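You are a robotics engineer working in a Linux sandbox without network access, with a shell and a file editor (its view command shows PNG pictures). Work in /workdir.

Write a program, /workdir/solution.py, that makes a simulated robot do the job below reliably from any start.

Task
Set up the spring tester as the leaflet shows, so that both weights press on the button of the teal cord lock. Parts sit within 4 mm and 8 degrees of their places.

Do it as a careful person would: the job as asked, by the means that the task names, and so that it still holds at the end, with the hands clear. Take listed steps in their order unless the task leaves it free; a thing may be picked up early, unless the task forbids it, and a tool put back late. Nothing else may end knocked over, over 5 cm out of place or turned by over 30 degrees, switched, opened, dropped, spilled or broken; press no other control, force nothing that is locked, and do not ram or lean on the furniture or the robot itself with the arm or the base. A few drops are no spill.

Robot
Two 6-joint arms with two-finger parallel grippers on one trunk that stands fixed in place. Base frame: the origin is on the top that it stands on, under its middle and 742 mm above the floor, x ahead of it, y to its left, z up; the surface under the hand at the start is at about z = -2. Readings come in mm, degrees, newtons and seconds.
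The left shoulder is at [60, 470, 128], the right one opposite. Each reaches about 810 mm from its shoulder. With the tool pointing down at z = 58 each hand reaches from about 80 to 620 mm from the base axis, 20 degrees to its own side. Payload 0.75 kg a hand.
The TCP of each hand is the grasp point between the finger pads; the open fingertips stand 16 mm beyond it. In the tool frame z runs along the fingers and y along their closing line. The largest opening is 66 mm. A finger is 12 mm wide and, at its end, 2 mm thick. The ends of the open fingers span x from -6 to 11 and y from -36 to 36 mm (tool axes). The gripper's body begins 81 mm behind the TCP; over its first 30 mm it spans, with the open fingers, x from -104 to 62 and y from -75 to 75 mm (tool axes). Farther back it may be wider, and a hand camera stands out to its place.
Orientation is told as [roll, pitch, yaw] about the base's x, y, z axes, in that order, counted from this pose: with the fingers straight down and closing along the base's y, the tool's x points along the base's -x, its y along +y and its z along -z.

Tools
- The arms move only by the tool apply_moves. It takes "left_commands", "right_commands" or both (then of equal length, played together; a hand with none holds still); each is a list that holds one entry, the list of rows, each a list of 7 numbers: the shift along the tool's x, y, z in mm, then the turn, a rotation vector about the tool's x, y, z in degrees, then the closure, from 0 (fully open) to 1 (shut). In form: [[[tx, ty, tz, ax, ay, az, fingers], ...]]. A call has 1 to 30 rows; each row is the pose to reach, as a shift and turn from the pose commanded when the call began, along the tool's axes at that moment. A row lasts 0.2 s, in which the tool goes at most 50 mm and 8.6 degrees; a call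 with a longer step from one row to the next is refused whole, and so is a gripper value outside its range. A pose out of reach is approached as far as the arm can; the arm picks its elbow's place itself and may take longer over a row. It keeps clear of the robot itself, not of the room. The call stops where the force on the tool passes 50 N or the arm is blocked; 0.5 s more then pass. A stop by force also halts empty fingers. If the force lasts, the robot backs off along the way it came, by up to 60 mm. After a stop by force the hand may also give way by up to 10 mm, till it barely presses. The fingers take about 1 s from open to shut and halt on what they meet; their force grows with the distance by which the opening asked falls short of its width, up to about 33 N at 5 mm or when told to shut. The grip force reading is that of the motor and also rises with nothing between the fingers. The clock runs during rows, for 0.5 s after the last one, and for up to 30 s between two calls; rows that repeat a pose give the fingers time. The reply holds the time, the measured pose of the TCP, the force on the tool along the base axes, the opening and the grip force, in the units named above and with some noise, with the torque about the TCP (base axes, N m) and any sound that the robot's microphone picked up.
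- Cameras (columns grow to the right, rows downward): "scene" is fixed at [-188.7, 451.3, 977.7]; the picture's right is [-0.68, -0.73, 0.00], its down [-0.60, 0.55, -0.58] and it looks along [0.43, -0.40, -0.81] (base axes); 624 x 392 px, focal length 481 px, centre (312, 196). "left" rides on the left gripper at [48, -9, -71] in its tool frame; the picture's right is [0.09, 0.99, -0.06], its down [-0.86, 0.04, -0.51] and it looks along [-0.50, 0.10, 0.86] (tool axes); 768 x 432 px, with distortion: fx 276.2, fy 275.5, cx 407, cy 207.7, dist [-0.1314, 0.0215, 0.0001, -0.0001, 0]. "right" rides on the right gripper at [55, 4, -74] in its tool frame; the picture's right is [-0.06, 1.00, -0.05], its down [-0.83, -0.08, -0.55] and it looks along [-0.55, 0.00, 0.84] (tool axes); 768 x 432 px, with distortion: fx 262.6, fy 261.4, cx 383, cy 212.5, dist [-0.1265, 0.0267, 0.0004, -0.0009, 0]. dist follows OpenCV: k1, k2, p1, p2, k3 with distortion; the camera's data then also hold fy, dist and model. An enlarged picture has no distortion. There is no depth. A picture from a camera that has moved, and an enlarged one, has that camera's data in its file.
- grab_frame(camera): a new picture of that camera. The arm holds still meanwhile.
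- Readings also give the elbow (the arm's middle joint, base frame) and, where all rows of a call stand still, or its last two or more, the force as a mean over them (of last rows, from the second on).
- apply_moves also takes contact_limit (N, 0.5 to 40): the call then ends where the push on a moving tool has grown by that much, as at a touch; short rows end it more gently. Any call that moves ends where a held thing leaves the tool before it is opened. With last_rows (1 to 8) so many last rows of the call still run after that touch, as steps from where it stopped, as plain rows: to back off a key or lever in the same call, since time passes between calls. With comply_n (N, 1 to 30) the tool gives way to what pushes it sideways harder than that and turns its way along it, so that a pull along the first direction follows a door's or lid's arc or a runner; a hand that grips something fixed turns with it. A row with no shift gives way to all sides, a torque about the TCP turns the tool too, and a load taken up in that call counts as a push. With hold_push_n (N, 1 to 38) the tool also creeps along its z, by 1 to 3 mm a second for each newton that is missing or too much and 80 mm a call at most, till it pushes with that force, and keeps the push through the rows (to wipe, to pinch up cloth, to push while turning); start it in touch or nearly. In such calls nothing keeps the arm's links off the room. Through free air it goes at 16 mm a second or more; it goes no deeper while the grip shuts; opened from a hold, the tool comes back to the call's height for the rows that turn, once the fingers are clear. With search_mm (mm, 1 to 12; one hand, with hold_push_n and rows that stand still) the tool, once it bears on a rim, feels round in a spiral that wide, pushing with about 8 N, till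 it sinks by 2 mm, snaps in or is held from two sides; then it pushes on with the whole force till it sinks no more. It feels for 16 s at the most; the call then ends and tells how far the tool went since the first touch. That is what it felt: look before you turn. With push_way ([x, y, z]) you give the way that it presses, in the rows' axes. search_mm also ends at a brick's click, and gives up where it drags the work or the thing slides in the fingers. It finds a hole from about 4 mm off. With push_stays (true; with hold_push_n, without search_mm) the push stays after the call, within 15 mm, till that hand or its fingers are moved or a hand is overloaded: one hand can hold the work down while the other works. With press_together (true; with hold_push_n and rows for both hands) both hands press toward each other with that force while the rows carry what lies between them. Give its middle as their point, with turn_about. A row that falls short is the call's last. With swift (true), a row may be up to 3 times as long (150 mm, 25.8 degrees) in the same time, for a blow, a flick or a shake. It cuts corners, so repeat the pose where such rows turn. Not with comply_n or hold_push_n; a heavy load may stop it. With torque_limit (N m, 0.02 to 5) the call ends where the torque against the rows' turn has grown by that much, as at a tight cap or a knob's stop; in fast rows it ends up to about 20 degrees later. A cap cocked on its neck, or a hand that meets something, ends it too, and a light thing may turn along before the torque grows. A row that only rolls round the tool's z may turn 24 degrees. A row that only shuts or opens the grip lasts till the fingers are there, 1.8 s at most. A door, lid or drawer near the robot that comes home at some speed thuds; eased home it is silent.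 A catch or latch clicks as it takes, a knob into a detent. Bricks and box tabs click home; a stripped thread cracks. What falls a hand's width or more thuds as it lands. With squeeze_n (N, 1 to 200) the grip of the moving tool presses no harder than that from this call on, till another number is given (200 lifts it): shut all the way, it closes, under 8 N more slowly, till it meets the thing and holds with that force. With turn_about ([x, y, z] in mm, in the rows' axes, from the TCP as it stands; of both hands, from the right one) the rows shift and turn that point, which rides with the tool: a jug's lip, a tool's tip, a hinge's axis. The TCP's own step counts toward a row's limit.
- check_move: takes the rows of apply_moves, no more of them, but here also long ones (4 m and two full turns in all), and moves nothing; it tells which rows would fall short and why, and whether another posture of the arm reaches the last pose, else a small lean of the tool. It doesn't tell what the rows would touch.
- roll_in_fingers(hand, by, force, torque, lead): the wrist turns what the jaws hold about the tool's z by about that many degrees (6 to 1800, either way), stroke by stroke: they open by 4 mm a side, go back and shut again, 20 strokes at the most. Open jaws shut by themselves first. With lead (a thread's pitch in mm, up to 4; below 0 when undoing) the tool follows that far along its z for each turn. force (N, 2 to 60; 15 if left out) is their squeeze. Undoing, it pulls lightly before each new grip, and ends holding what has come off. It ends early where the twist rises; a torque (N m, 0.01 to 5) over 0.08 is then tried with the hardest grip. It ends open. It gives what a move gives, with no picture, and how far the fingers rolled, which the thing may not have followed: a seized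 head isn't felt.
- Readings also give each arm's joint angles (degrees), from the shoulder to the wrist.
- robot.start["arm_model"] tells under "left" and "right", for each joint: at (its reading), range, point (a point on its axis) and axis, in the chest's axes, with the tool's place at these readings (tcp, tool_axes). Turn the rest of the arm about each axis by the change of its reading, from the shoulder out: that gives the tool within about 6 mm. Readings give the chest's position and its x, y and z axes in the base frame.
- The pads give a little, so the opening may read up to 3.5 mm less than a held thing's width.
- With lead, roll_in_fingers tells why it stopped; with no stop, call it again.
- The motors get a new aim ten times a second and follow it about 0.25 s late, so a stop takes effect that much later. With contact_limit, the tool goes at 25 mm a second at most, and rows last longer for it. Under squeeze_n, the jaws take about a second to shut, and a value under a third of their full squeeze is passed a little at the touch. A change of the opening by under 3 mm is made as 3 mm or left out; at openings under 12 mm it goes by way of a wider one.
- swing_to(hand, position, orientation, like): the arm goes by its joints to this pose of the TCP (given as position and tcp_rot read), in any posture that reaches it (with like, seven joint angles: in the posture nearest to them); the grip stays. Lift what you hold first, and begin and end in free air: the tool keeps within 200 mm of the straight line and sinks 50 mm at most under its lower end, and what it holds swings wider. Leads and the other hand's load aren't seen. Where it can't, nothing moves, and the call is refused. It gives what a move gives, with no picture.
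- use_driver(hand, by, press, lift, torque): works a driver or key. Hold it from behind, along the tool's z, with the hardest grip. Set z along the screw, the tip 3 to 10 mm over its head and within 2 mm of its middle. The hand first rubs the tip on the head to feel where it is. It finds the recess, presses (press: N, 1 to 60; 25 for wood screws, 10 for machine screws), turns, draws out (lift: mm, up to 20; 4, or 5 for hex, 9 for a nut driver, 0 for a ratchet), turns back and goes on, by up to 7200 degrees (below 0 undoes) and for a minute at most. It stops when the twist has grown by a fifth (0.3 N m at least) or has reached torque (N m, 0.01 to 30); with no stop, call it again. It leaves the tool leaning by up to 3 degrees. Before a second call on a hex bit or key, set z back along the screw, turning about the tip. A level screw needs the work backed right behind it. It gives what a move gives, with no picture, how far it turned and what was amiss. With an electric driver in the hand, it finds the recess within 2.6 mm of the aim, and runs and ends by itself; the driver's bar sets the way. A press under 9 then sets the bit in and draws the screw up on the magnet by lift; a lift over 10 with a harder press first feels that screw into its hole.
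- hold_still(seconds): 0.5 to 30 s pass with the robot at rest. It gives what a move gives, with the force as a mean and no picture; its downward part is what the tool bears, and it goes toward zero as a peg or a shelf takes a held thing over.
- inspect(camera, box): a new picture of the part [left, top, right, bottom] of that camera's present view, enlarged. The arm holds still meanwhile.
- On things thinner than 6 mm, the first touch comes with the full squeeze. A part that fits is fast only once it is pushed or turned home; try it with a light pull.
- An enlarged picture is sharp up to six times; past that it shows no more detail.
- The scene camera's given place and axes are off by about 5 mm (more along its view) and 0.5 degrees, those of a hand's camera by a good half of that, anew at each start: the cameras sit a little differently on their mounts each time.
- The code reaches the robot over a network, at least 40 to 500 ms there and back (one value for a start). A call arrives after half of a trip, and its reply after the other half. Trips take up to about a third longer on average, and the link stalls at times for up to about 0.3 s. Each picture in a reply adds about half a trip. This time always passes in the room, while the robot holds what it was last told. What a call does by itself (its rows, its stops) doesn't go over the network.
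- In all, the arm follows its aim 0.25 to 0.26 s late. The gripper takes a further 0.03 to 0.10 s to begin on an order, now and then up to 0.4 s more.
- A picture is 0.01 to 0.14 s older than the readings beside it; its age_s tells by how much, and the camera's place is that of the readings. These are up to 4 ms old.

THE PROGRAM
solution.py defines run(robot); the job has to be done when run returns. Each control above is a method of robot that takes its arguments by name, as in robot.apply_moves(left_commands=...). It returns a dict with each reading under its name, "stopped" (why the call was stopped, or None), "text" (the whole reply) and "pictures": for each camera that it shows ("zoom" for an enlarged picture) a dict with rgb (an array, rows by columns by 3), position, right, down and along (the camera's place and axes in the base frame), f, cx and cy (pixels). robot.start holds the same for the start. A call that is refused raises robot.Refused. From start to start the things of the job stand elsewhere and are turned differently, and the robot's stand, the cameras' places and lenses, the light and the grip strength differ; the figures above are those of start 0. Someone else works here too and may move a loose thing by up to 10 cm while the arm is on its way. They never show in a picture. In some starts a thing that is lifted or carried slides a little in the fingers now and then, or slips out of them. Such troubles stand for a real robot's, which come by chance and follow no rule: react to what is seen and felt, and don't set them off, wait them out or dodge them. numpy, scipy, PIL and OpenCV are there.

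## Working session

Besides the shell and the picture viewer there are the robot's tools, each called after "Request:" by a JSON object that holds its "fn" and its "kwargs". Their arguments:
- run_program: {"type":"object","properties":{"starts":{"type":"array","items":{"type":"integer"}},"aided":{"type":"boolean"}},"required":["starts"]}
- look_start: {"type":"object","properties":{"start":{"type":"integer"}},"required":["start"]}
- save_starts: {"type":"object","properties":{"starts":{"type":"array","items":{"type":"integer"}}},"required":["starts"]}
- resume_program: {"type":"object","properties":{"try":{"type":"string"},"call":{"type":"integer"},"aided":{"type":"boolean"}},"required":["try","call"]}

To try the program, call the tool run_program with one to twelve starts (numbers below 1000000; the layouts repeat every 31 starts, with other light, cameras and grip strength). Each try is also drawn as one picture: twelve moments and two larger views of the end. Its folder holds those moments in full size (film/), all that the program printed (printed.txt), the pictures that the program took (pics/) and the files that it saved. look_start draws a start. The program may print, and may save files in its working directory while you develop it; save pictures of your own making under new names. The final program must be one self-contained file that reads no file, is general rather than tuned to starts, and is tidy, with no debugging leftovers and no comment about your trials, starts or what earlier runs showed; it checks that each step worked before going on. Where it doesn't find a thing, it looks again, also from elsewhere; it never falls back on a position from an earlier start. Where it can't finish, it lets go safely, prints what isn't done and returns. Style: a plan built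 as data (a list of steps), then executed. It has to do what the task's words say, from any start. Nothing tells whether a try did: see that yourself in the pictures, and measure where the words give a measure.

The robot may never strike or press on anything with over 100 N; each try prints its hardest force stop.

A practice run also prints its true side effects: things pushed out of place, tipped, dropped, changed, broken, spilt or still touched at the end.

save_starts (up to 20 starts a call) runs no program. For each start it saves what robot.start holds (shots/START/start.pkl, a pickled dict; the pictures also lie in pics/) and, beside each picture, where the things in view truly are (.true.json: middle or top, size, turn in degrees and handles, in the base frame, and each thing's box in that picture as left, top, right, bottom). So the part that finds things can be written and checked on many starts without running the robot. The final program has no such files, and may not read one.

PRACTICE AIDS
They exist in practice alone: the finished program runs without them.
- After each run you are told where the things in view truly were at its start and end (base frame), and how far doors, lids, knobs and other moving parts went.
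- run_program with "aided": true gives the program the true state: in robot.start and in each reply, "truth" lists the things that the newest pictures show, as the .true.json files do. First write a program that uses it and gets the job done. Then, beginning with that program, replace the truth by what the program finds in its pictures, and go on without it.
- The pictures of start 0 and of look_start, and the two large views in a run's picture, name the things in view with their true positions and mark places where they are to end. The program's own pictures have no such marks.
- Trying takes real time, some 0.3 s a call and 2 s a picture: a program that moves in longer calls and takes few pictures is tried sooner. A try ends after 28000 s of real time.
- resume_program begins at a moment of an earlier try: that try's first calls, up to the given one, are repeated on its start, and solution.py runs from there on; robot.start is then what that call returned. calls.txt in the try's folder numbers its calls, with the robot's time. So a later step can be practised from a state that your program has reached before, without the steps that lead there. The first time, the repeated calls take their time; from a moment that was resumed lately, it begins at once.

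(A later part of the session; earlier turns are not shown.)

```bash
cd /workdir && cat src/f_job.py
```

```text
# ---------------------------------------------------------------- the job

# How far a thing may be from where it is expected: three shifts and three turns.
UNCALIBRATED = (12, 12, 12, 3, 3, 6)
SPOTTED = (6, 6, 4, 1, 1, 8)
FALLEN = (6, 6, 5, 4, 4, 8)
KNOWN = (3, 3, 4, 0.6, 0.6, 3)
SWAYING = (3, 3, 3, 2, 2, 1)
JUST_SEEN = (1, 1, 0.5, 0.1, 0.1, 0.5)
SEATED = (1.5, 1.5, 3, 2, 2, 2)
HELD_FAST = (1, 0.7, 1, 0.5, 1, 0.5)
SLIPPED = (2.5, 0.7, 2.5, 1, 4, 1)
# How far an arm may be from its readings: six joint angles, then the camera's shifts and turns.
ARM_DOUBT = np.array([1.5, 0.5, 0.5, 4, 1.5, 1.7, 2.5, 2.5, 2.5, 0.25, 0.25, 0.25])
# The least scores of a thing: where it is expected, after a long search, and at first sight.
CONFIRMED, LIKELY, SURE = 0.33, 0.48, 0.58


def score_of(sighting):
    return sighting.score


class Job:
    def __init__(self, robot):
        self.robot = robot
        self.arms = [Arm(robot, "left"), Arm(robot, "right")]
        self.world = World(self.arms)
        self.arm = self.arms[0]  # the one at work; the other waits at its side
        self.aimed = (self.arm, self.arm.q)  # where it was last sent
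        self.kind, self.holder, self.seat, self.depth = None, None, None, 0.0  # the fitting at hand
        self.held, self.grip, self.width = None, None, 0.0  # the thing in the fingers, its pose in the tool, its width
        self.origin, self.relay = None, None  # where it was picked up, and where it is to lie for a better hold

    # ---- moving

    def hand(self):
        """Balls that fill the working hand and what it holds."""
        if self.held is None:
            return hand_balls(self.arm.opening)
        points = carry(self.grip, self.held.shape.edges(100 * X, 12)[0])
        return np.vstack([hand_balls(self.width), np.insert(points, 3, 3.0, axis=1)])

    def go(self, tool):
        self.aimed = (self.arm, self.arm.solve(tool))
        way = self.world.route(self.arm, tool, self.hand(), self.held)
        if way is None:
            raise Trouble(f"the {self.arm.side} arm has no clear way")
        self.arm.glide(way)
        if norm((self.arm.tool() - tool)[:3, 3]) > 15:
            raise Trouble(f"the {self.arm.side} arm fell short of its goal")

    def visit(self, tools, merits):
        """Goes to the best of some tool poses that there is a clear way to, and tells which it is."""
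        for best in np.argsort(-merits)[:8]:
            if self.world.route(self.arm, tools[best], self.hand(), self.held) is not None:
                self.go(tools[best])
                return best
        raise Trouble(f"the {self.arm.side} hand has no room to look from")

    def rise(self, height):
        start = self.arm.tool()
        self.arm.follow(np.array([self.arm.raised(self.arm.q, start[2, 3] + up)
                                  for up in height * np.linspace(0, 1, int(height / 6) + 3)[1:] ** 1.5]))

    def use(self, arm):
        if arm is not self.arm:
            self.go(self.arm.home)
            self.arm = arm

    def park_both(self):
        for arm in sorted(self.arms, key=lambda arm: -arm.tool()[2, 3]):
            self.arm = arm
            arm.bend_elbow()
            self.go(arm.home)

    # ---- looking

    def look(self, shape=None, pose=None, margin=12):
        """A picture from the working hand: enlarged round a shape, or whole."""
        arm, points = self.arm, None
        arm.come_to_rest()
        if shape is not None:
            points = (carry(pose, shape.corners)[:, None] + box(*[(-margin, margin)] * 2, [0])).reshape(-1, 3)
        picture = self.robot.inspect(camera=arm.side, box=arm.window(points))["pictures"]["zoom"]
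        if self.held:
            self.held.pose = arm.tool() @ self.grip
        view = View(picture, arm.tool() @ arm.mount, (finger_shape(arm.opening), arm.tool()), arm.greens)
        if shape is None:
            view.sample_green()
        return view

    def sight(self, thing, doubt):
        """Measures a thing where it is expected, and tells whether it is there."""
        view, others, sightings = self.look(thing.shape, thing.pose), self.world.solids(thing), []
        if view.outline(thing.shape, thing.pose, others)[2] < 0.2:  # a mere corner doesn't tell how far down it is
            doubt = (*doubt[:2], 0.5, *doubt[3:])
        for farther in np.outer((0, -1, 1), doubt[2] * unit(thing.middle() - view.camera[:3, 3])):
            sightings.append(view.locate(thing.kind, shift(farther) @ thing.pose, shift(thing.middle()), doubt, others))
            if sightings[0].score > SURE:
                break
        sighting = max(sightings, key=score_of)
        if sighting.score > CONFIRMED:
            self.world.note(thing, sighting)
        return sighting.score > CONFIRMED

    def suspects(self, view, kind, yaws=(0, 180)):
        """For each place in a whole picture where a thing of a kind may be, its possible poses, marked if fallen."""
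        world = self.world
        seats = [self.goal(), shift(self.depth * Z) @ self.goal()] if kind is self.kind else []
        if kind is POST and world.rack.score:
            seats += list(world.rack.pose @ shift(RACK_HOLES))
        for pose in seats:
            if view.shows(carry(pose, np.outer((0.3, 1), kind.shape.height * Z))).all():
                yield [(pose, False)]
        for place, yaw in itertools.islice(view.patches(kind, world.table + kind.deck - 3), 4):
            lift = world.top_at(place, kind) - world.table
            place = place + world.table * Z + lift * (view.camera[:3, 3] - place) / view.camera[2, 3]
            yield [(kind.lying(rest, yaw + more, place), number > 0) for number, rest in enumerate(kind.rests)
                   for more in (yaws if abs(turn(rest)[0, 2]) > 0.1 else kind.headings)]

    def examine(self, kind, guesses, doubt):
        """The best fit among the guesses at one place, in an enlarged picture."""
        view = self.look(kind.shape, guesses[0][0], 20)
        others = self.world.solids(*self.world.loose(kind))
        sightings = []
        for guess, fallen in guesses:
            pose = guess
            for _ in range(2):
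                pivot = shift(carry(pose, kind.shape.middle))
                sighting = view.locate(kind, pose, pivot, FALLEN if fallen else doubt, others)
                pose = sighting.pose
                if sighting.score < 0.15:
                    break
            score = sighting.score * (0.85 if fallen else 1) * min(1, sighting.share / 0.55) + 0.12 * kind.plain
            afloat = carry(pose, kind.shape.corners)[:, 2].min() - carry(guess, kind.shape.corners)[:, 2].min()
            sightings.append(sighting._replace(score=score - (afloat / (9 * doubt[2])) ** 2))
        return max(sightings, key=score_of)

    def spot(self, view, thing, doubt):
        """Notes and returns the best sighting of a thing in a whole picture, if there is a convincing one."""
        sightings = []
        for guesses in self.suspects(view, thing.kind):
            depths = np.outer((0, -1.2, 1.2), doubt[2] * unit(guesses[0][0][:3, 3] - view.camera[:3, 3]))
            guesses = [(shift(farther) @ pose, fallen) for farther in depths for pose, fallen in guesses]
            sightings.append(self.examine(thing.kind, guesses, doubt))
        best = max((sighting for sighting in sightings if sighting.score > 0.55), key=score_of, default=None)
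        if best:
            self.world.note(thing, best)
        return best

    def scan(self, view, effort, earlier):
        """Looks in a whole picture for what is missing.

        Effort 1 tries more poses; effort 2 also takes poorer fits, the `earlier` ones of this search included.
        """
        world = self.world
        yaws, least = range(0, 360, 180 if effort < 1 else 30), SURE if effort < 2 else LIKELY
        if world.rack.score and not all(map(score_of, world.loose(POST))):  # it may be another rack, or have been moved
            self.spot(view, world.rack, SPOTTED)
        for kind in dict.fromkeys(thing.kind for thing in world.things if not thing.score):
            earlier[kind] += [self.examine(kind, guesses, SPOTTED) for guesses in self.suspects(view, kind, yaws)
                              if all(rival.score < 0.7 for rival in world.rivals(kind, guesses[0][0]))]
            for sighting in sorted(earlier[kind], key=score_of, reverse=True):
                missing = [thing for thing in world.loose(kind) if not thing.score]
                rivals = world.rivals(kind, sighting.pose)
                convincing = sighting.score > max([least, *map(score_of, rivals)])
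                if missing and convincing and not world.is_mistaken(kind, sighting.pose):
                    world.note(missing[0], sighting)
                    for rival in rivals:
                        rival.score = 0.0

    def coverage(self, arm, tools, places):
        """Which places (columns) the camera sees well from each tool pose (rows), past the fingers and their load."""
        cameras = tools @ arm.mount
        rays = unit(places - cameras[:, None, :3, 3])
        right, down, along = np.moveaxis(rays @ cameras[:, :3, :3], 2, 0)
        side, top = 0.8 * arm.lens["cx"] / arm.lens["f"], -0.78 * arm.lens["cy"] / arm.lens["f"]
        tip = carry(inverse(arm.mount), PINCH)
        bottom = max(tip[1] / tip[2] - 0.1, top + 0.25)
        sees = (abs(right) < side * along) & (down > top * along) & (down < bottom * along) & (rays[..., 2] < -0.76)
        if self.held:
            corners = carry(inverse(arm.mount) @ self.grip, self.held.shape.corners)
            low, high = (corners / corners[:, 2:]).min(0) - 0.1, (corners / corners[:, 2:]).max(0) + 0.1
            sees &= (down < low[1] * along) | (right < low[0] * along) | (right > high[0] * along)
        return sees

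    def sweep(self, arms, near=None):
        """Yields whole pictures, each of where most is still unseen, and the share that has never been seen."""
        world = self.world
        places = box(range(40, 560, 20), range(-480, 450, 20), [world.table])
        places = places[(TRUNK.gap(places) > 10) & (norm(places, axis=1) < 630)]
        need, fresh = np.ones(len(places)), np.ones(len(places), bool)
        if near is not None:
            need = 0.003 + np.exp(-(norm((places - near)[:, :2], axis=1) / 110) ** 2)
        aims = box(range(100, 500, 75), range(-350, 351, 100), [world.table])
        choices = []
        for arm in arms:
            tools, costs = world.vantages(arm, aims, 370, self.hand(), self.held)
            far_out = np.maximum(norm(tools[:, :2, 3] - (0, 50), axis=1) - 410, 0)  # where a leaflet may stand unseen
            choices.append((arm, tools, costs + (far_out / 28) ** 2, self.coverage(arm, tools, places)))
        for _ in range(24):
            gains = [sees @ need / (4 + costs + 0.005 * arm.travel(tools) + 3 * (arm is not self.arm))
                     * (world.gaps(arm, arm.solve(tools), self.hand(), self.held).min(0) > 15)
                     for arm, tools, costs, sees in choices]
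            which = np.argmax([gain.max(initial=0) for gain in gains])
            arm, tools, costs, sees = choices[which]
            self.use(arm)
            if not self.held and arm.opening < WIDEST - 5:
                arm.fingers(WIDEST)
            best = self.visit(tools, gains[which])
            need[sees[best]] *= 0.1
            fresh &= ~sees[best]
            costs += 4 * (norm((tools - tools[best])[:, :3, 3], axis=1) < 60)
            yield self.look(), fresh.mean()

    def seek(self, thing):
        """Searches for a thing and its like, first round where it was last seen."""
        alike, earlier = self.world.loose(thing.kind), defaultdict(list)
        for lost in alike:
            lost.score = 0.0
        arms = [self.arm] if self.held else self.world.workers
        for number, (view, _) in enumerate(self.sweep(arms, None if thing.pose is None else thing.middle())):
            self.scan(view, number // 3, earlier)
            if (all if number < 12 else any)(lost.score for lost in alike):
                return
        raise Trouble(f"the {thing.kind.name} is nowhere to be seen")

    def calibrate(self):
        """Learns the joints' and cameras' errors and the table's height by viewing the base from many sides.

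        An arm that is too far off for that takes no part in the job.
        """
        world, records = self.world, []
        limits = np.array([5.5] * 24 + [1000, 1000, 25, 1000])  # of the arms' errors, in doubts, and of the base's pose

        def adopt(values):
            for arm, errors in zip(self.arms, values[:24].reshape(2, 12) * ARM_DOUBT):
                arm.offsets, arm.mount = errors[:6], arm.told_mount @ nudge(errors[6:])
            world.base.pose, world.table = frame(turn(values[27] * Z), values[24:27]), values[26]

        def misfit(values):
            adopt(values)
            return np.concatenate([values[:24], [values[26] / 10]] + [
                weight @ as_six(inverse(world.base.pose @ pivot) @ arm.tool(q) @ arm.mount @ seen @ pivot)
                for arm, q, seen, pivot, weight in records])

        def record(arm, sighting, yaw):
            pose = sighting.pose
            if pose[:3, 0] @ turn(yaw * Z)[:, 0] < 0:  # but for its label, the base is the same either way round
                pose = pose @ frame(turn(180 * Z))
            pivot = inverse(pose) @ shift(carry(pose, BASE.shape.middle))
            spread = inverse(sighting.certainty) + np.diag([0.16] * 3 + [0.06] * 3)
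            return arm, arm.q, inverse(arm.tool() @ arm.mount) @ pose, pivot, np.linalg.cholesky(inverse(spread)).T

        adopt(0 * limits)
        world.base.score = 0.0
        if not any(self.spot(view, world.base, UNCALIBRATED) for view, _ in self.sweep(self.arms, 200 * X)):
            raise Trouble("the base is nowhere to be seen")
        values = np.concatenate([np.zeros(24), world.base.pose[:2, 3], [0, heading(world.base.pose[:3, 0])]])
        world.workers = [arm for arm in self.arms
                         if len(world.vantages(arm, world.base.middle(), 230, self.hand())[0]) >= 8]
        for arm in sorted(world.workers, key=lambda arm: arm is not self.arm):
            self.use(arm)
            visited = []
            for distance in (320, 260, *[230] * 12):
                tools, costs = world.vantages(arm, world.base.middle(), distance, self.hand())
                novelty = [norm((arm.solve(tools) - q) * (1, 1, 1, 1, 1, 0.4), axis=1) for q in visited]
                self.visit(tools, np.min(novelty or [0], 0) / 25 - costs)
                visited.append(arm.q)
                sighting = self.spot(self.look(), world.base, UNCALIBRATED)
                if sighting:
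                    records.append(record(arm, sighting, values[27]))
                    values = least_squares(misfit, values, bounds=(-limits, limits), loss="soft_l1", f_scale=2.0,
                                           ftol=1e-4).x
                    adopt(values)
                    errors = norm(misfit(values)[25:].reshape(-1, 6), axis=1)
                    if sum(error < 6 for error, (seer, *_) in zip(errors, records) if seer is arm) >= 8:
                        break
            else:
                raise Trouble(f"the {arm.side} hand's views of the base disagree")
        self.spot(self.look(), world.base, SPOTTED)  # now its label tells which way round it is

    def survey(self):
        """Finds all the parts and the obstacles."""
        earlier = defaultdict(list)
        for number, (view, unseen) in enumerate(self.sweep(self.world.workers)):
            self.scan(view, number // 4 - 2, earlier)
            self.world.map_table(view)
            if unseen < 0.04 and all(thing.score for thing in self.world.things):
                break
        self.world.map_obstacles()

    # ---- handling

    def hover(self, thing, tool):
        """The pose straight above a grasp from which the fingertips are clear of the thing."""
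        return shift((carry(thing.pose, thing.shape.corners)[:, 2].max() - carry(tool, PINCH)[2] + 22) * Z) @ tool

    def goal(self):
        return self.holder.pose @ self.seat

    def choose(self, travel):
        """The part to fetch and the way to take it. One that lies at the seat comes first."""
        parts = self.world.loose(self.kind)
        if not all(thing.score for thing in parts):
            self.seek(min(parts, key=score_of))
        parts = list(filter(score_of, parts))
        parts = [thing for thing in parts if norm((thing.middle() - self.goal()[:3, 3])[:2]) < 60] or parts
        thing, move = min(((thing, self.world.plan(thing, self.goal(), self.depth + 15, travel)) for thing in parts),
                          key=lambda option: option[1].cost)
        if not np.isfinite(move.cost):
            thing.score = 0.0
            raise Trouble(f"no hand can get at the {thing.kind.name}")
        return thing, move

    def approach(self):
        """Brings a hand over a part, looking and planning again until the plan holds from close by."""
        world, looks = self.world, 0
        for _ in range(7):
            thing, move = self.choose(travel=0.002 * max(looks ** 3, 1))
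            above = self.hover(thing, move.tool)
            if looks and move.arm is self.arm and abs(as_six(inverse(self.arm.tool()) @ above)).max() < 9:
                return thing, move
            self.use(move.arm)
            if abs(self.arm.opening - move.width - SPARE) > 3:
                self.arm.fingers(move.width + SPARE)
            self.go(above)
            looks += 1
            if not self.sight(thing, KNOWN):
                thing.score, looks = 0.0, 0
            for other in world.things:
                if looks and other is not thing and other.score and other.seat is None and other.shape.gap(
                        carry(inverse(other.pose) @ move.tool, PINCH)) < move.width / 2 + 25:
                    self.sight(other, KNOWN)
        raise Trouble(f"the {thing.kind.name} is not where it is seen from afar")

    def take(self, thing, move):
        arm, above = self.arm, self.hover(thing, move.tool)
        arm.settle(above, within=1.2)
        arm.line(move.tool, step=6)
        arm.settle(move.tool, within=0.7)
        arm.fingers(move.width - 2, rows=5)
        arm.fingers(0)
        self.held, self.grip, self.width = thing, inverse(arm.tool()) @ thing.pose, move.width
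        self.origin, self.relay = thing.pose, move.goal
        self.check_grip()
        arm.load = thing.kind.weight
        self.rise(above[2, 3] - move.tool[2, 3])
        self.measure_grip()

    def check_grip(self):
        if not -4 < self.arm.opening - self.width < 1.5:
            raise Trouble(f"the fingers do not hold the {self.held.kind.name}")

    def measure_grip(self):
        """Sees how the held thing sits in the fingers now."""
        self.check_grip()
        thing = self.held
        view = self.look(thing.shape, self.arm.tool() @ self.grip)
        pivot = self.arm.tool() @ shift(PINCH)

        def slipped(x, z, tip, doubt=SLIPPED):
            pose = pivot @ nudge(np.array([x, 0, z, 0, tip, 0])) @ inverse(pivot) @ thing.pose
            return view.locate(thing.kind, pose, pivot, doubt, self.world.solids(thing))

        sighting = slipped(0, 0, 0, HELD_FAST)
        for slips in (box([0], [0], (0, -8, 8)), box((-7, 0, 7), (-7, 0, 7), range(-45, 46, 15))):
            sighting = max([sighting, *itertools.starmap(slipped, slips)], key=lambda sighting: sighting.support)
            if sighting.score > LIKELY:
                break
        if sighting.score < CONFIRMED:
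            raise Trouble(f"the {thing.kind.name} can't be made out in the fingers")
        thing.pose, self.grip = sighting.pose, inverse(self.arm.tool()) @ sighting.pose

    def tool_for(self, goal, rise):
        """Among the like poses of the held thing at a goal, the one that suits the arm best."""
        poses = goal @ np.array(self.held.kind.spins)
        tools = poses @ inverse(self.grip)
        costs = self.world.access(self.arm, tools, self.width, self.held, rise) + 0.001 * self.arm.travel(tools)
        return poses[costs.argmin()], costs.min()

    def release(self):
        """Opens the fingers and draws them up clear of what they held."""
        arm, thing = self.arm, self.held
        thing.pose, self.held, arm.load = arm.tool() @ self.grip, None, 0.0
        arm.fingers(self.width + SPARE, rows=4)
        self.rise((self.hover(thing, arm.tool()) - arm.tool())[2, 3])

    def wiggle(self, tool):
        """Circles round a pose under a light push, so that chamfers can draw the held thing in."""
        phase = np.linspace(0, 1, 22)
        circle = 1.5 * np.sin(np.pi * phase)[:, None] * turns_about(2, 900 * phase)[..., 0]
        self.arm.follow(self.arm.solve(shift(circle) @ tool), press=3.0)

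    def lower(self, tool_at, heights):
        """Steps down through heights until something holds the hand up, and tells the height reached."""
        for height in heights:
            self.arm.line(tool_at(height), step=4)
            lag = (self.arm.tool() - tool_at(height))[2, 3]
            if lag > 4.5:
                break
        return height + lag

    def put_down(self, goal=None):
        """Lays what the hand holds at a goal, or else on a clear stretch of the table, or else where it came from."""
        if self.held is None:
            return
        wishes = [[shift(lift * Z) @ goal] for lift in (0, 4, 8) if goal is not None]
        for poses in (*wishes, self.world.free_poses(self.held), [self.origin]):
            options = [self.tool_for(pose, 30) for pose in poses]
            pose, cost = min(options, key=lambda option: option[1], default=(None, np.inf))
            if np.isfinite(cost):
                break
        self.go(shift(30 * Z) @ pose @ inverse(self.grip))
        self.measure_grip()
        tool = pose @ inverse(self.grip)
        self.lower(lambda height: shift(height * Z) @ tool, np.arange(12, -20, -2.5))
        self.release()

    def lookout(self, tool):
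        """A tool pose as it is or, where the held thing hides too much of the holder, the best one near it."""
        arm, thing, holder, fingers = self.arm, self.held, self.holder, finger_shape(self.arm.opening)

        def merit(offset):
            there = shift(offset) @ tool
            view = View(arm.lens, there @ arm.mount, (fingers, there), arm.greens)
            share = view.outline(holder.shape, holder.pose, [(thing.shape, there @ self.grip)])[2]
            return min(share, 0.3) - norm(offset) / 1000

        if merit(0 * Z) > 0.2:
            return tool
        offsets = box(*[range(-90, 91, 30)] * 2, (0, 45))
        costs = self.world.strain(arm, shift(np.linspace(0, offsets, 8)) @ tool, self.hand(), thing)
        return shift(max(offsets[costs.max(0) <= costs[0] + 1.5], key=merit)) @ tool

    def insert(self):
        """Lines the held thing up by eye over its seat, and lowers it in."""
        arm, thing, base, holder, depth = self.arm, self.held, self.world.base, self.holder, self.depth
        for _ in range(3):
            pose, cost = self.tool_for(self.goal(), depth + 15)
            if not np.isfinite(cost):
                self.put_down()
                raise Trouble(f"the {thing.kind.name} can't reach its seat as it is held")
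            before = holder.pose
            self.go(self.lookout(aloft(pose @ inverse(self.grip), depth + 15, thing.kind)))
            if not self.sight(holder, KNOWN if holder is base else SWAYING):
                self.seek(base)
            elif norm((holder.pose - before)[:3, 3]) < 10:
                break
        else:
            raise Trouble(f"the {holder.kind.name} is not where it is seen from afar")
        seat = inverse(before) @ pose

        def tool_at(height):
            return holder.pose @ shift((height + thing.kind.short) * Z) @ seat @ inverse(self.grip)

        self.measure_grip()
        arm.line(tool_at(depth + 15), step=8, free=True)
        arm.line(tool_at(depth + 5), step=4, free=True)
        if holder is base:
            self.sight(base, JUST_SEEN)
        self.measure_grip()
        mating = box((-42, 42) if thing.kind is BRIDGE else [0], [0], [0])
        arm.settle(tool_at(depth + 2.5), within=0.6, points=carry(self.grip, mating), tries=8)
        heights = np.array([*np.arange(depth, max(depth - 7, 0.5), -2), *np.arange(depth - 11, 3, -7), -0.5])
        height = self.lower(tool_at, heights)
        for _ in range(2):
            if height > 1.8:
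                self.wiggle(tool_at(height - 1))
                height = self.lower(tool_at, heights[heights < height - 2])
        if height > 3:
            arm.line(tool_at(depth + 6), step=4)
            raise Trouble(f"the {thing.kind.name} caught on the rim")
        self.release()
        self.rise(max(tool_at(depth + 10)[2, 3] - arm.tool()[2, 3], 1))
        self.sight(holder, JUST_SEEN if holder is base else SWAYING)
        thing.pose = holder.pose @ seat

    def is_seated(self, thing):
        error = inverse(self.goal()) @ thing.pose
        off = carry(error, thing.shape.middle) - thing.shape.middle
        return norm(off[:2]) < 3 and abs(off[2]) < 3.5 and min(
            angle_between(error[:3, 2], spin[:3, 2]) for spin in thing.kind.spins) < 6

    def fit(self, kind, x, z, depth):
        """Fetches a part, lowers it by `depth` to its place on the base or the rod, and sees that it sits there."""
        world, thing = self.world, self.held
        self.kind, self.seat, self.depth = kind, shift((x, 0, z)), depth
        self.holder = world.rod if kind is WEIGHT else world.base
        for _ in range(6):
            if self.held is None:
                thing, move = self.approach()
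                if self.is_seated(thing):
                    break
                self.take(thing, move)
            if self.relay is not None:
                self.put_down(self.relay)
                continue
            self.insert()
            if self.sight(thing, SEATED) and self.is_seated(thing):
                break
        else:
            raise Trouble(f"the {kind.name} is not seen in its seat")
        world.attach(thing, self.holder, x, z)

    def check_tester(self):
        """Looks in under the bridge: the cord lock has to be there, with the loaded rod standing on its button."""
        world, base, rod = self.world, self.world.base, self.world.rod
        lock = carry(base.pose, box((-2, 0, 2), (-2, 0, 2), range(33, 42)))
        tools, costs = world.vantages(self.arm, lock[-1], 230, self.hand())
        across = unit((tools @ self.arm.mount)[:, :3, 3] - lock[-1]) @ base.pose[:3, 1]
        self.visit(tools, 30 * abs(across) - costs)
        if not (self.sight(base, KNOWN) and self.sight(rod, SEATED)) or abs(rod.seat[2, 3] - 42) > 3.5:
            raise Trouble("the loaded rod is not seen at the button's height")
        view = self.look(base.shape, base.pose)
        if LOCK.colour(*view.at(view.tints, view.project(lock)).T).mean() < 0.15:
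            raise Trouble("the cord lock is not seen under the rod")

    def recover(self, failures):
        """Draws the hand up. It opens if it has lost what it held, and gives up a hold that keeps failing."""
        self.world.shunned.append(self.aimed)
        if self.held and not -4 < self.arm.opening - self.width < 1.5:
            self.held.pose, self.held.score = self.arm.tool() @ self.grip, 0.0
            self.held, self.arm.load = None, 0.0
            self.arm.fingers(min(max(self.arm.opening, self.width) + SPARE, WIDEST))
        if self.arm.tool()[2, 3] < 220:
            self.rise(40)
        if failures % 3 == 0:
            self.put_down()


Step = namedtuple("Step", "name action details", defaults=[()])
PLAN = [
    Step("raise both hands", Job.park_both),
    Step("measure the arms against the base", Job.calibrate),
    Step("find the parts", Job.survey),
    Step("nest into the base's pocket", Job.fit, (NEST, 0, 12, 6)),
    Step("cord lock into the nest, button up", Job.fit, (LOCK, 0, 20, 8)),
    Step("first post into the base", Job.fit, (POST, -42, 8.5, 9.5)),
    Step("second post into the base", Job.fit, (POST, 42, 8.5, 9.5)),
    Step("bridge onto the posts", Job.fit, (BRIDGE, 0, 58, 9.5)),
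    Step("push rod through the bridge", Job.fit, (ROD, 0, 43.5, 28.5)),
    Step("first weight onto the rod", Job.fit, (WEIGHT, 0, 41, 50)),
    Step("second weight onto the rod", Job.fit, (WEIGHT, 0, 59, 32)),
    Step("check the tester from the side", Job.check_tester),
    Step("take both hands away", Job.park_both),
]


def attempt(job, step, tries=12):
    """Does a step, recovering and trying again where it fails, and tells whether it worked."""
    job.world.shunned.clear()
    for number in range(tries):
        try:
            if number:
                job.recover(number)
            step.action(job, *step.details)
            return True
        except Exception as trouble:  # whatever it is, the job must end with the part laid down and the hands clear
            print(f"{step.name}: {trouble}")
    return False


def run(robot):
    job = Job(robot)
    for number, step in enumerate(PLAN):
        if not attempt(job, step):
            attempt(job, Step("lay the part down", Job.put_down), 2)
            attempt(job, PLAN[-1], 2)
            print("Not done: " + "; ".join(step.name for step in PLAN[number:]))
            return
    print("The spring tester is set up.")
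```

```bash
cd /workdir && cat src/e_world.py; grep -n "held thing\|left the tool" runs/063_start40013/calls.txt | head; sed -n 1,5p runs/063_start40013/calls.txt; ls runs/063_start40013/pics | sed -n 1,10p
```

```text
# ---------------------------------------------------------------- what is where, and how to get there

PINCH = np.array([3.0, 0, 14.5])  # the gripping point between the fingertips
SPARE = 10.0  # how much wider than a thing the fingers open
Move = namedtuple("Move", "cost arm tool width goal")


def leaning(tilts):
    """Tool poses that point down and lean, with the camera's side low for positive tilts."""
    return frame(turns_about(1, -np.asarray(tilts, float)) @ TOOL_DOWN)


def aloft(tools, rise, kind):
    """Tool poses that much higher, from which the camera sees past a held thing."""
    aside = np.maximum(kind.aside[0], kind.aside[1] * tools[..., 2:3, 0])
    return shift(rise * Z - aside * unit(tools[..., :3, 0] * (1, 1, 0))) @ tools


HOLDS = leaning(np.arange(-135, 136, 7.5)) @ shift(-PINCH)
BACK_ROW = [shift((380, y, 0)) for y in (-420, 0, 420)]


class World:
    def __init__(self, arms):
        self.arms, self.workers = arms, []  # both arms, and those that are calibrated
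        self.things = [Thing(kind) for kind in (BASE, RACK, BRIDGE, WEIGHT, WEIGHT, ROD, NEST, POST, POST, LOCK)]
        self.base, self.rack, self.rod = (self.loose(kind)[0] for kind in (BASE, RACK, ROD))
        self.table = 0.0
        self.shunned = []  # arms and postures in which the present step has failed
        self.seen, self.bare = np.zeros((2, *MAP.shape[:2]), bool)
        # Until the table has been looked over, tall things may stand anywhere and leaflets all along the back.
        self.room, self.leaflets, self.mapped = np.zeros(MAP.shape[:2]), BACK_ROW, False

    def loose(self, kind):
        return [thing for thing in self.things if thing.kind is kind and thing.seat is None]

    def known(self):
        return [thing for thing in self.things if thing.score]

    def solids(self, *but):
        return [(TRUNK, np.eye(4))] + [(thing.shape, thing.pose) for thing in self.known() if thing not in but]

    def rivals(self, kind, pose):
        """The things, known to lie at a pose, that could be mistaken for one of a kind."""
        return [thing for thing in self.known() if kind in STEEL and thing.kind in STEEL and thing.seat is None
                and norm((thing.middle() - carry(pose, kind.shape.middle))[:2]) < 1.3 * thing.kind.size + 3]

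    def is_mistaken(self, kind, pose):
        """Whether what looks like a loose part is a fitted one, or a picture on a leaflet."""
        middle = carry(pose, kind.shape.middle)
        fitted = [carry(holder.pose, place) for holder in self.things for other, place in holder.bears if other is kind]
        return (any(norm(place - middle) < 12 for place in fitted)
                or self.mapped and any(LEAFLET.gap(carry(inverse(leaflet), middle)) < -3 for leaflet in self.leaflets))

    def note(self, thing, sighting):
        thing.pose, thing.score = sighting.pose, sighting.score
        if thing is self.base and self.rod.seat is not None:
            self.rod.pose = thing.pose @ self.rod.seat
        elif thing.seat is not None:
            thing.seat = inverse(self.base.pose) @ thing.pose

    def attach(self, thing, holder, x, z):
        """From now on a fitted part counts as a piece of its holder; the rod, which sways, stays apart."""
        if thing is self.rod:
            thing.seat = inverse(holder.pose) @ thing.pose
        else:
            holder.kind = replace(holder.kind, shape=holder.shape.joined(thing.shape, x, z))
            holder.bears.append((thing.kind, thing.shape.middle + (x, 0, z)))
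            self.things.remove(thing)

    def top_at(self, place, kind):
        """The height of what a thing would lie on at a place: the table, or a larger flat thing."""
        return self.table + max([0] + [
            thing.kind.deck for thing in self.known() if thing.shape.lines and thing.kind.size > kind.size + 5
            and thing.shape.gap(carry(inverse(thing.pose), (*place[:2], self.table + 7))) < 0])

    def map_table(self, view):
        tints, covered = view.from_above(self.table)
        covered[covered] = view.shows(MAP[covered] + self.table * Z, self.solids())
        self.seen |= covered
        self.bare |= covered & (blurred(is_table(*tints[:2]), 3) > 0.7)
        self.leaflets = BACK_ROW + self.find_leaflets()

    def find_leaflets(self):
        """The poses of the two leaflets, as far as their front feet have been seen."""
        bare, covered = self.bare.astype(np.float32), (self.seen & ~self.bare).astype(np.float32)
        around = box(*[np.arange(-95, 96) * CELL] * 2, [0]).reshape(191, 191, 3)
        yaws, merits = np.arange(-40, 41, 2.0), []
        for yaw in yaws:
            depth, side, _ = np.moveaxis(around @ turn(yaw * Z), 2, 0)
            front, foot, under = (((abs(side) < 210) & (depth > a) & (depth < b)).astype(np.float32)
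                                  for a, b in ((-15, 0), (0, 15), (6, 180)))
            merits.append(np.minimum(cv2.filter2D(bare, -1, front), cv2.filter2D(covered, -1, foot))
                          - cv2.filter2D(bare, -1, foot + 0.3 * under) - 0.5 * cv2.filter2D(covered, -1, front))
        merits = np.array(merits) * (abs(MAP[..., 0] - 430) < 150)
        leaflets = []
        while len(leaflets) < 2 and merits.max() > 60:
            best, row, column = np.unravel_index(merits.argmax(), merits.shape)
            leaflets.append(frame(turn(yaws[best] * Z), MAP[row, column] + self.table * Z))
            merits *= abs(MAP[..., 1] - MAP[row, column, 1]) > 390
        return leaflets

    def map_obstacles(self):
        """Ends the survey: whatever covers the table, other than the things of the job, counts as clutter."""
        self.leaflets = self.find_leaflets()
        clutter = (blurred(self.seen & ~self.bare, 5) > 0.7) | (blurred(self.seen, 40) < 0.05)
        for shape, pose in self.solids():
            for z in (5, 38):
                clutter &= shape.gap(carry(inverse(pose), MAP + (self.table + z) * Z)) > 14
        self.room, self.mapped = CELL * cv2.distanceTransform(np.uint8(~clutter), cv2.DIST_L2, 5), True

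    def gaps(self, arm, q, hand, *but, now=False):
        """How far the arm stays from each obstacle (rows) in each posture (columns).

        The other hand counts where it is `now`, or else at its home, to which it will have gone.
        """
        centres, radii = arm.body(q, hand)
        cells = np.clip((centres[..., :2] - MAP[0, 0, :2]) / CELL + 0.5, 0, np.array(MAP.shape[:2]) - 1).astype(int)
        height, clutter = centres[..., 2] - self.table, 42 if self.mapped else 100
        room = self.room[cells[..., 0], cells[..., 1]]
        gaps = [height + 3, -FENCE.gap(centres), np.maximum(room - 4, height - clutter)]
        for shape, pose in (*self.solids(*but), *[(LEAFLET, pose) for pose in self.leaflets],
                            *[(HAND, other.tool() if now else other.home) for other in self.arms if other is not arm]):
            local = carry(inverse(pose), centres)
            gap = norm(local - shape.middle, axis=-1) - shape.radius
            close = gap < radii + 30
            gap[close] = shape.gap(local[close])
            gaps.append(gap)
        return (np.array(gaps) - radii).min(-1)

    def strain(self, arm, tools, hand, *but, margin=12.0):
        """How awkward and how cramped tool poses are; infinite for those that can't be taken."""
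        q = arm.solve(tools)
        slack = np.minimum(q - LOWEST, HIGHEST - q)
        possible = (slack > 0).all(-1) & (tools[..., 2, 2] < -0.1)
        q, slack, tools = q[possible], slack[possible], tools[possible]
        gaps = self.gaps(arm, q, hand, *but)
        cramped = np.maximum(1 - gaps / margin, 0) ** 2 + 2 * np.maximum(1 - 6 * gaps / margin, 0) ** 2
        cramped[gaps < -2] = np.inf
        awkward = (np.maximum(1 - slack / 20, 0) ** 2).sum(1) + (q[:, 3] / 150) ** 2 + (q[:, 5] / 220) ** 2
        awkward += (np.maximum(38 - q[:, 2], 0) / 10) ** 2  # a stretched arm aims badly
        awkward += sum(2 * np.exp(-(norm(q - posture, axis=1) / 25) ** 2)
                       for failed, posture in self.shunned if failed is arm)
        cost = np.full(possible.shape, np.inf)
        cost[possible] = cramped.sum(0) + awkward + 2 * (tools[:, 2, 0] + 0.2) ** 2 + 10 * tools[:, 2, 1] ** 2
        return cost

    def vantages(self, arm, points, distance, hand, *but):
        """Tool poses from which the camera looks at one of the points past the fingertips, and their costs.

        Where the arm reaches only a few, the camera also looks sideways and from farther off.
        """
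        facing = shift(np.reshape(points, (-1, 1, 1, 3))) @ ANY_SPIN[::2, None] @ leaning([-30, -10, 10, 30])
        for sideways, least in ((0, 0), (0.3, 260), (0.3, 320), (0.4, 380), (0.4, 440)):
            rays = max(distance, least) * unit(box([-0.27], np.unique(sideways * np.arange(-2, 3)), [1]))
            tools = (facing.reshape(-1, 1, 4, 4) @ shift(-arm.mount[:3, 3] - rays)).reshape(-1, 4, 4)
            costs = self.strain(arm, tools, hand, *but, margin=40.0)
            if (costs < 4).sum() >= 8:
                break
        return tools[costs < 4], costs[costs < 4]

    def route(self, arm, goal, hand, *but):
        """Closely spaced postures that lead to a tool pose clear of everything, or None."""
        start, end = arm.q, arm.solve(goal)
        wanted = np.minimum(self.gaps(arm, np.array([start, end]), hand, *but, now=True).min(1) - 1, 20)
        lowest = min(arm.tool()[2, 3], goal[2, 3])
        if norm((goal - arm.tool())[:2, 3]) > 50 or abs(end - start).max() > 30:
            lowest = self.table + 110 + hand[:, 2].max()
        best = (-np.inf, None)
        detours = itertools.product((0, 40, 90, 140, 190), (0, 60, 130, 200, -61), *[(0, -35, -80)] * 2)
        for rise, inward, *ends in sorted(detours, key=norm):
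            first, last = arm.raised(start, lowest + rise, ends[0]), arm.raised(end, lowest + rise, ends[1])
            corners = [start, first, arm.raised((first + last) / 2, lowest + rise, inward), last, end]
            way = np.vstack([np.linspace(a, b, 30) for a, b in zip(corners, corners[1:])])
            gaps = self.gaps(arm, way, hand, *but, now=True).min(1)
            if (gaps >= wanted).all():
                return way
            best = max(best, ((gaps - np.minimum(wanted - 2, 4)).min(), way), key=lambda option: option[0])
        return best[1] if best[0] >= 0 else None

    def access(self, arm, tools, width, thing, rise):
        """The cost of coming down onto tool poses from that much higher."""
        hand = hand_balls(min(width + SPARE, WIDEST))
        costs = self.strain(arm, tools, hand, thing)
        for higher in (shift(rise / 2 * Z) @ tools, shift(rise * Z) @ tools, aloft(tools, rise, thing.kind)):
            possible = np.isfinite(costs)
            costs[possible] = np.maximum(costs[possible], self.strain(arm, higher[possible], hand, thing))
        return costs

    def holds(self, thing, pose, rise=30.0, travel=0.0):
        """For each arm, grip and tilt: the best tool pose for holding a thing at a pose, and its cost."""
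        shape = (len(self.workers), len(thing.kind.grips), len(HOLDS))
        tools, costs = np.zeros((*shape, 4, 4)), np.zeros(shape)
        for (i, arm), (j, (grip, width)) in itertools.product(enumerate(self.workers), enumerate(thing.kind.grips)):
            options = pose @ np.array(thing.kind.spins)[:, None] @ nudge(grip) @ HOLDS
            cost = self.access(arm, options, width, thing, rise) + 0.2 * j + grip[3] / 30
            cost += travel * arm.travel(options)
            tools[i, j], costs[i, j] = options[cost.argmin(0), range(len(HOLDS))], cost.min(0)
        return tools, costs

    def free_poses(self, thing):
        """Ways to lay a thing down on clear stretches of the table."""
        places = MAP[::6, ::6].reshape(-1, 3) + self.table * Z
        gaps = [shape.gap(carry(inverse(pose), places + z * Z)) for shape, pose in self.solids(thing) for z in (5, 38)]
        room = np.min([(self.room * self.bare)[::6, ::6].ravel(), *gaps], 0)
        merit = np.minimum(room, 80) - 0.15 * norm(places - (230, 0, 0), axis=1)
        merit[room <= thing.shape.radius + 8] = -np.inf
        for _ in range(7):
            if np.isfinite(merit.max()):
                place = places[merit.argmax()]
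                merit[norm(places - place, axis=1) < 70] = -np.inf
                for rest in thing.kind.parks:
                    stands = abs(turn(rest)[2, 2]) > 0.99 and not thing.shape.lines
                    for yaw in range(0, 360, 360 if stands else 45):
                        yield thing.kind.lying(rest, yaw, place)

    def plan(self, thing, goal, rise, travel):
        """The best way to take a thing to its goal, or else to a place on the table that leads on to it."""
        tools, taking = self.holds(thing, thing.pose, travel=travel)
        placing = self.holds(thing, goal, rise)
        placing = placing[1] + 60 * placing[0][..., 2, 0] ** 4

        def best(costs, pose):
            arm, grip, tilt = np.unravel_index(costs.argmin(), costs.shape)
            return Move(costs.min(), self.workers[arm], tools[arm, grip, tilt], thing.kind.grips[grip][1], pose)

        moves = [best(taking + placing, None)]
        if moves[0].cost > 6:
            relays = [(pose, self.holds(thing, pose)[1] + 1.5) for pose in self.free_poses(thing)]
            for _ in range(3):
                placing = np.min([placing] + [there + (there + placing).min() for _, there in relays], 0)
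            moves += [best(taking + there + (there + placing).min(), pose) for pose, there in relays]
        return min(moves, key=lambda move: move.cost)


1 0.8 s swing_to
2 4.4 s apply_moves
3 5.2 s swing_to
4 9.8 s apply_moves
5 15.4 s apply_moves
000_left.json
000_left.png
000_right.json
000_right.png
000_scene.json
000_scene.png
009_zoom.json
009_zoom.png
010_zoom.json
010_zoom.png
```

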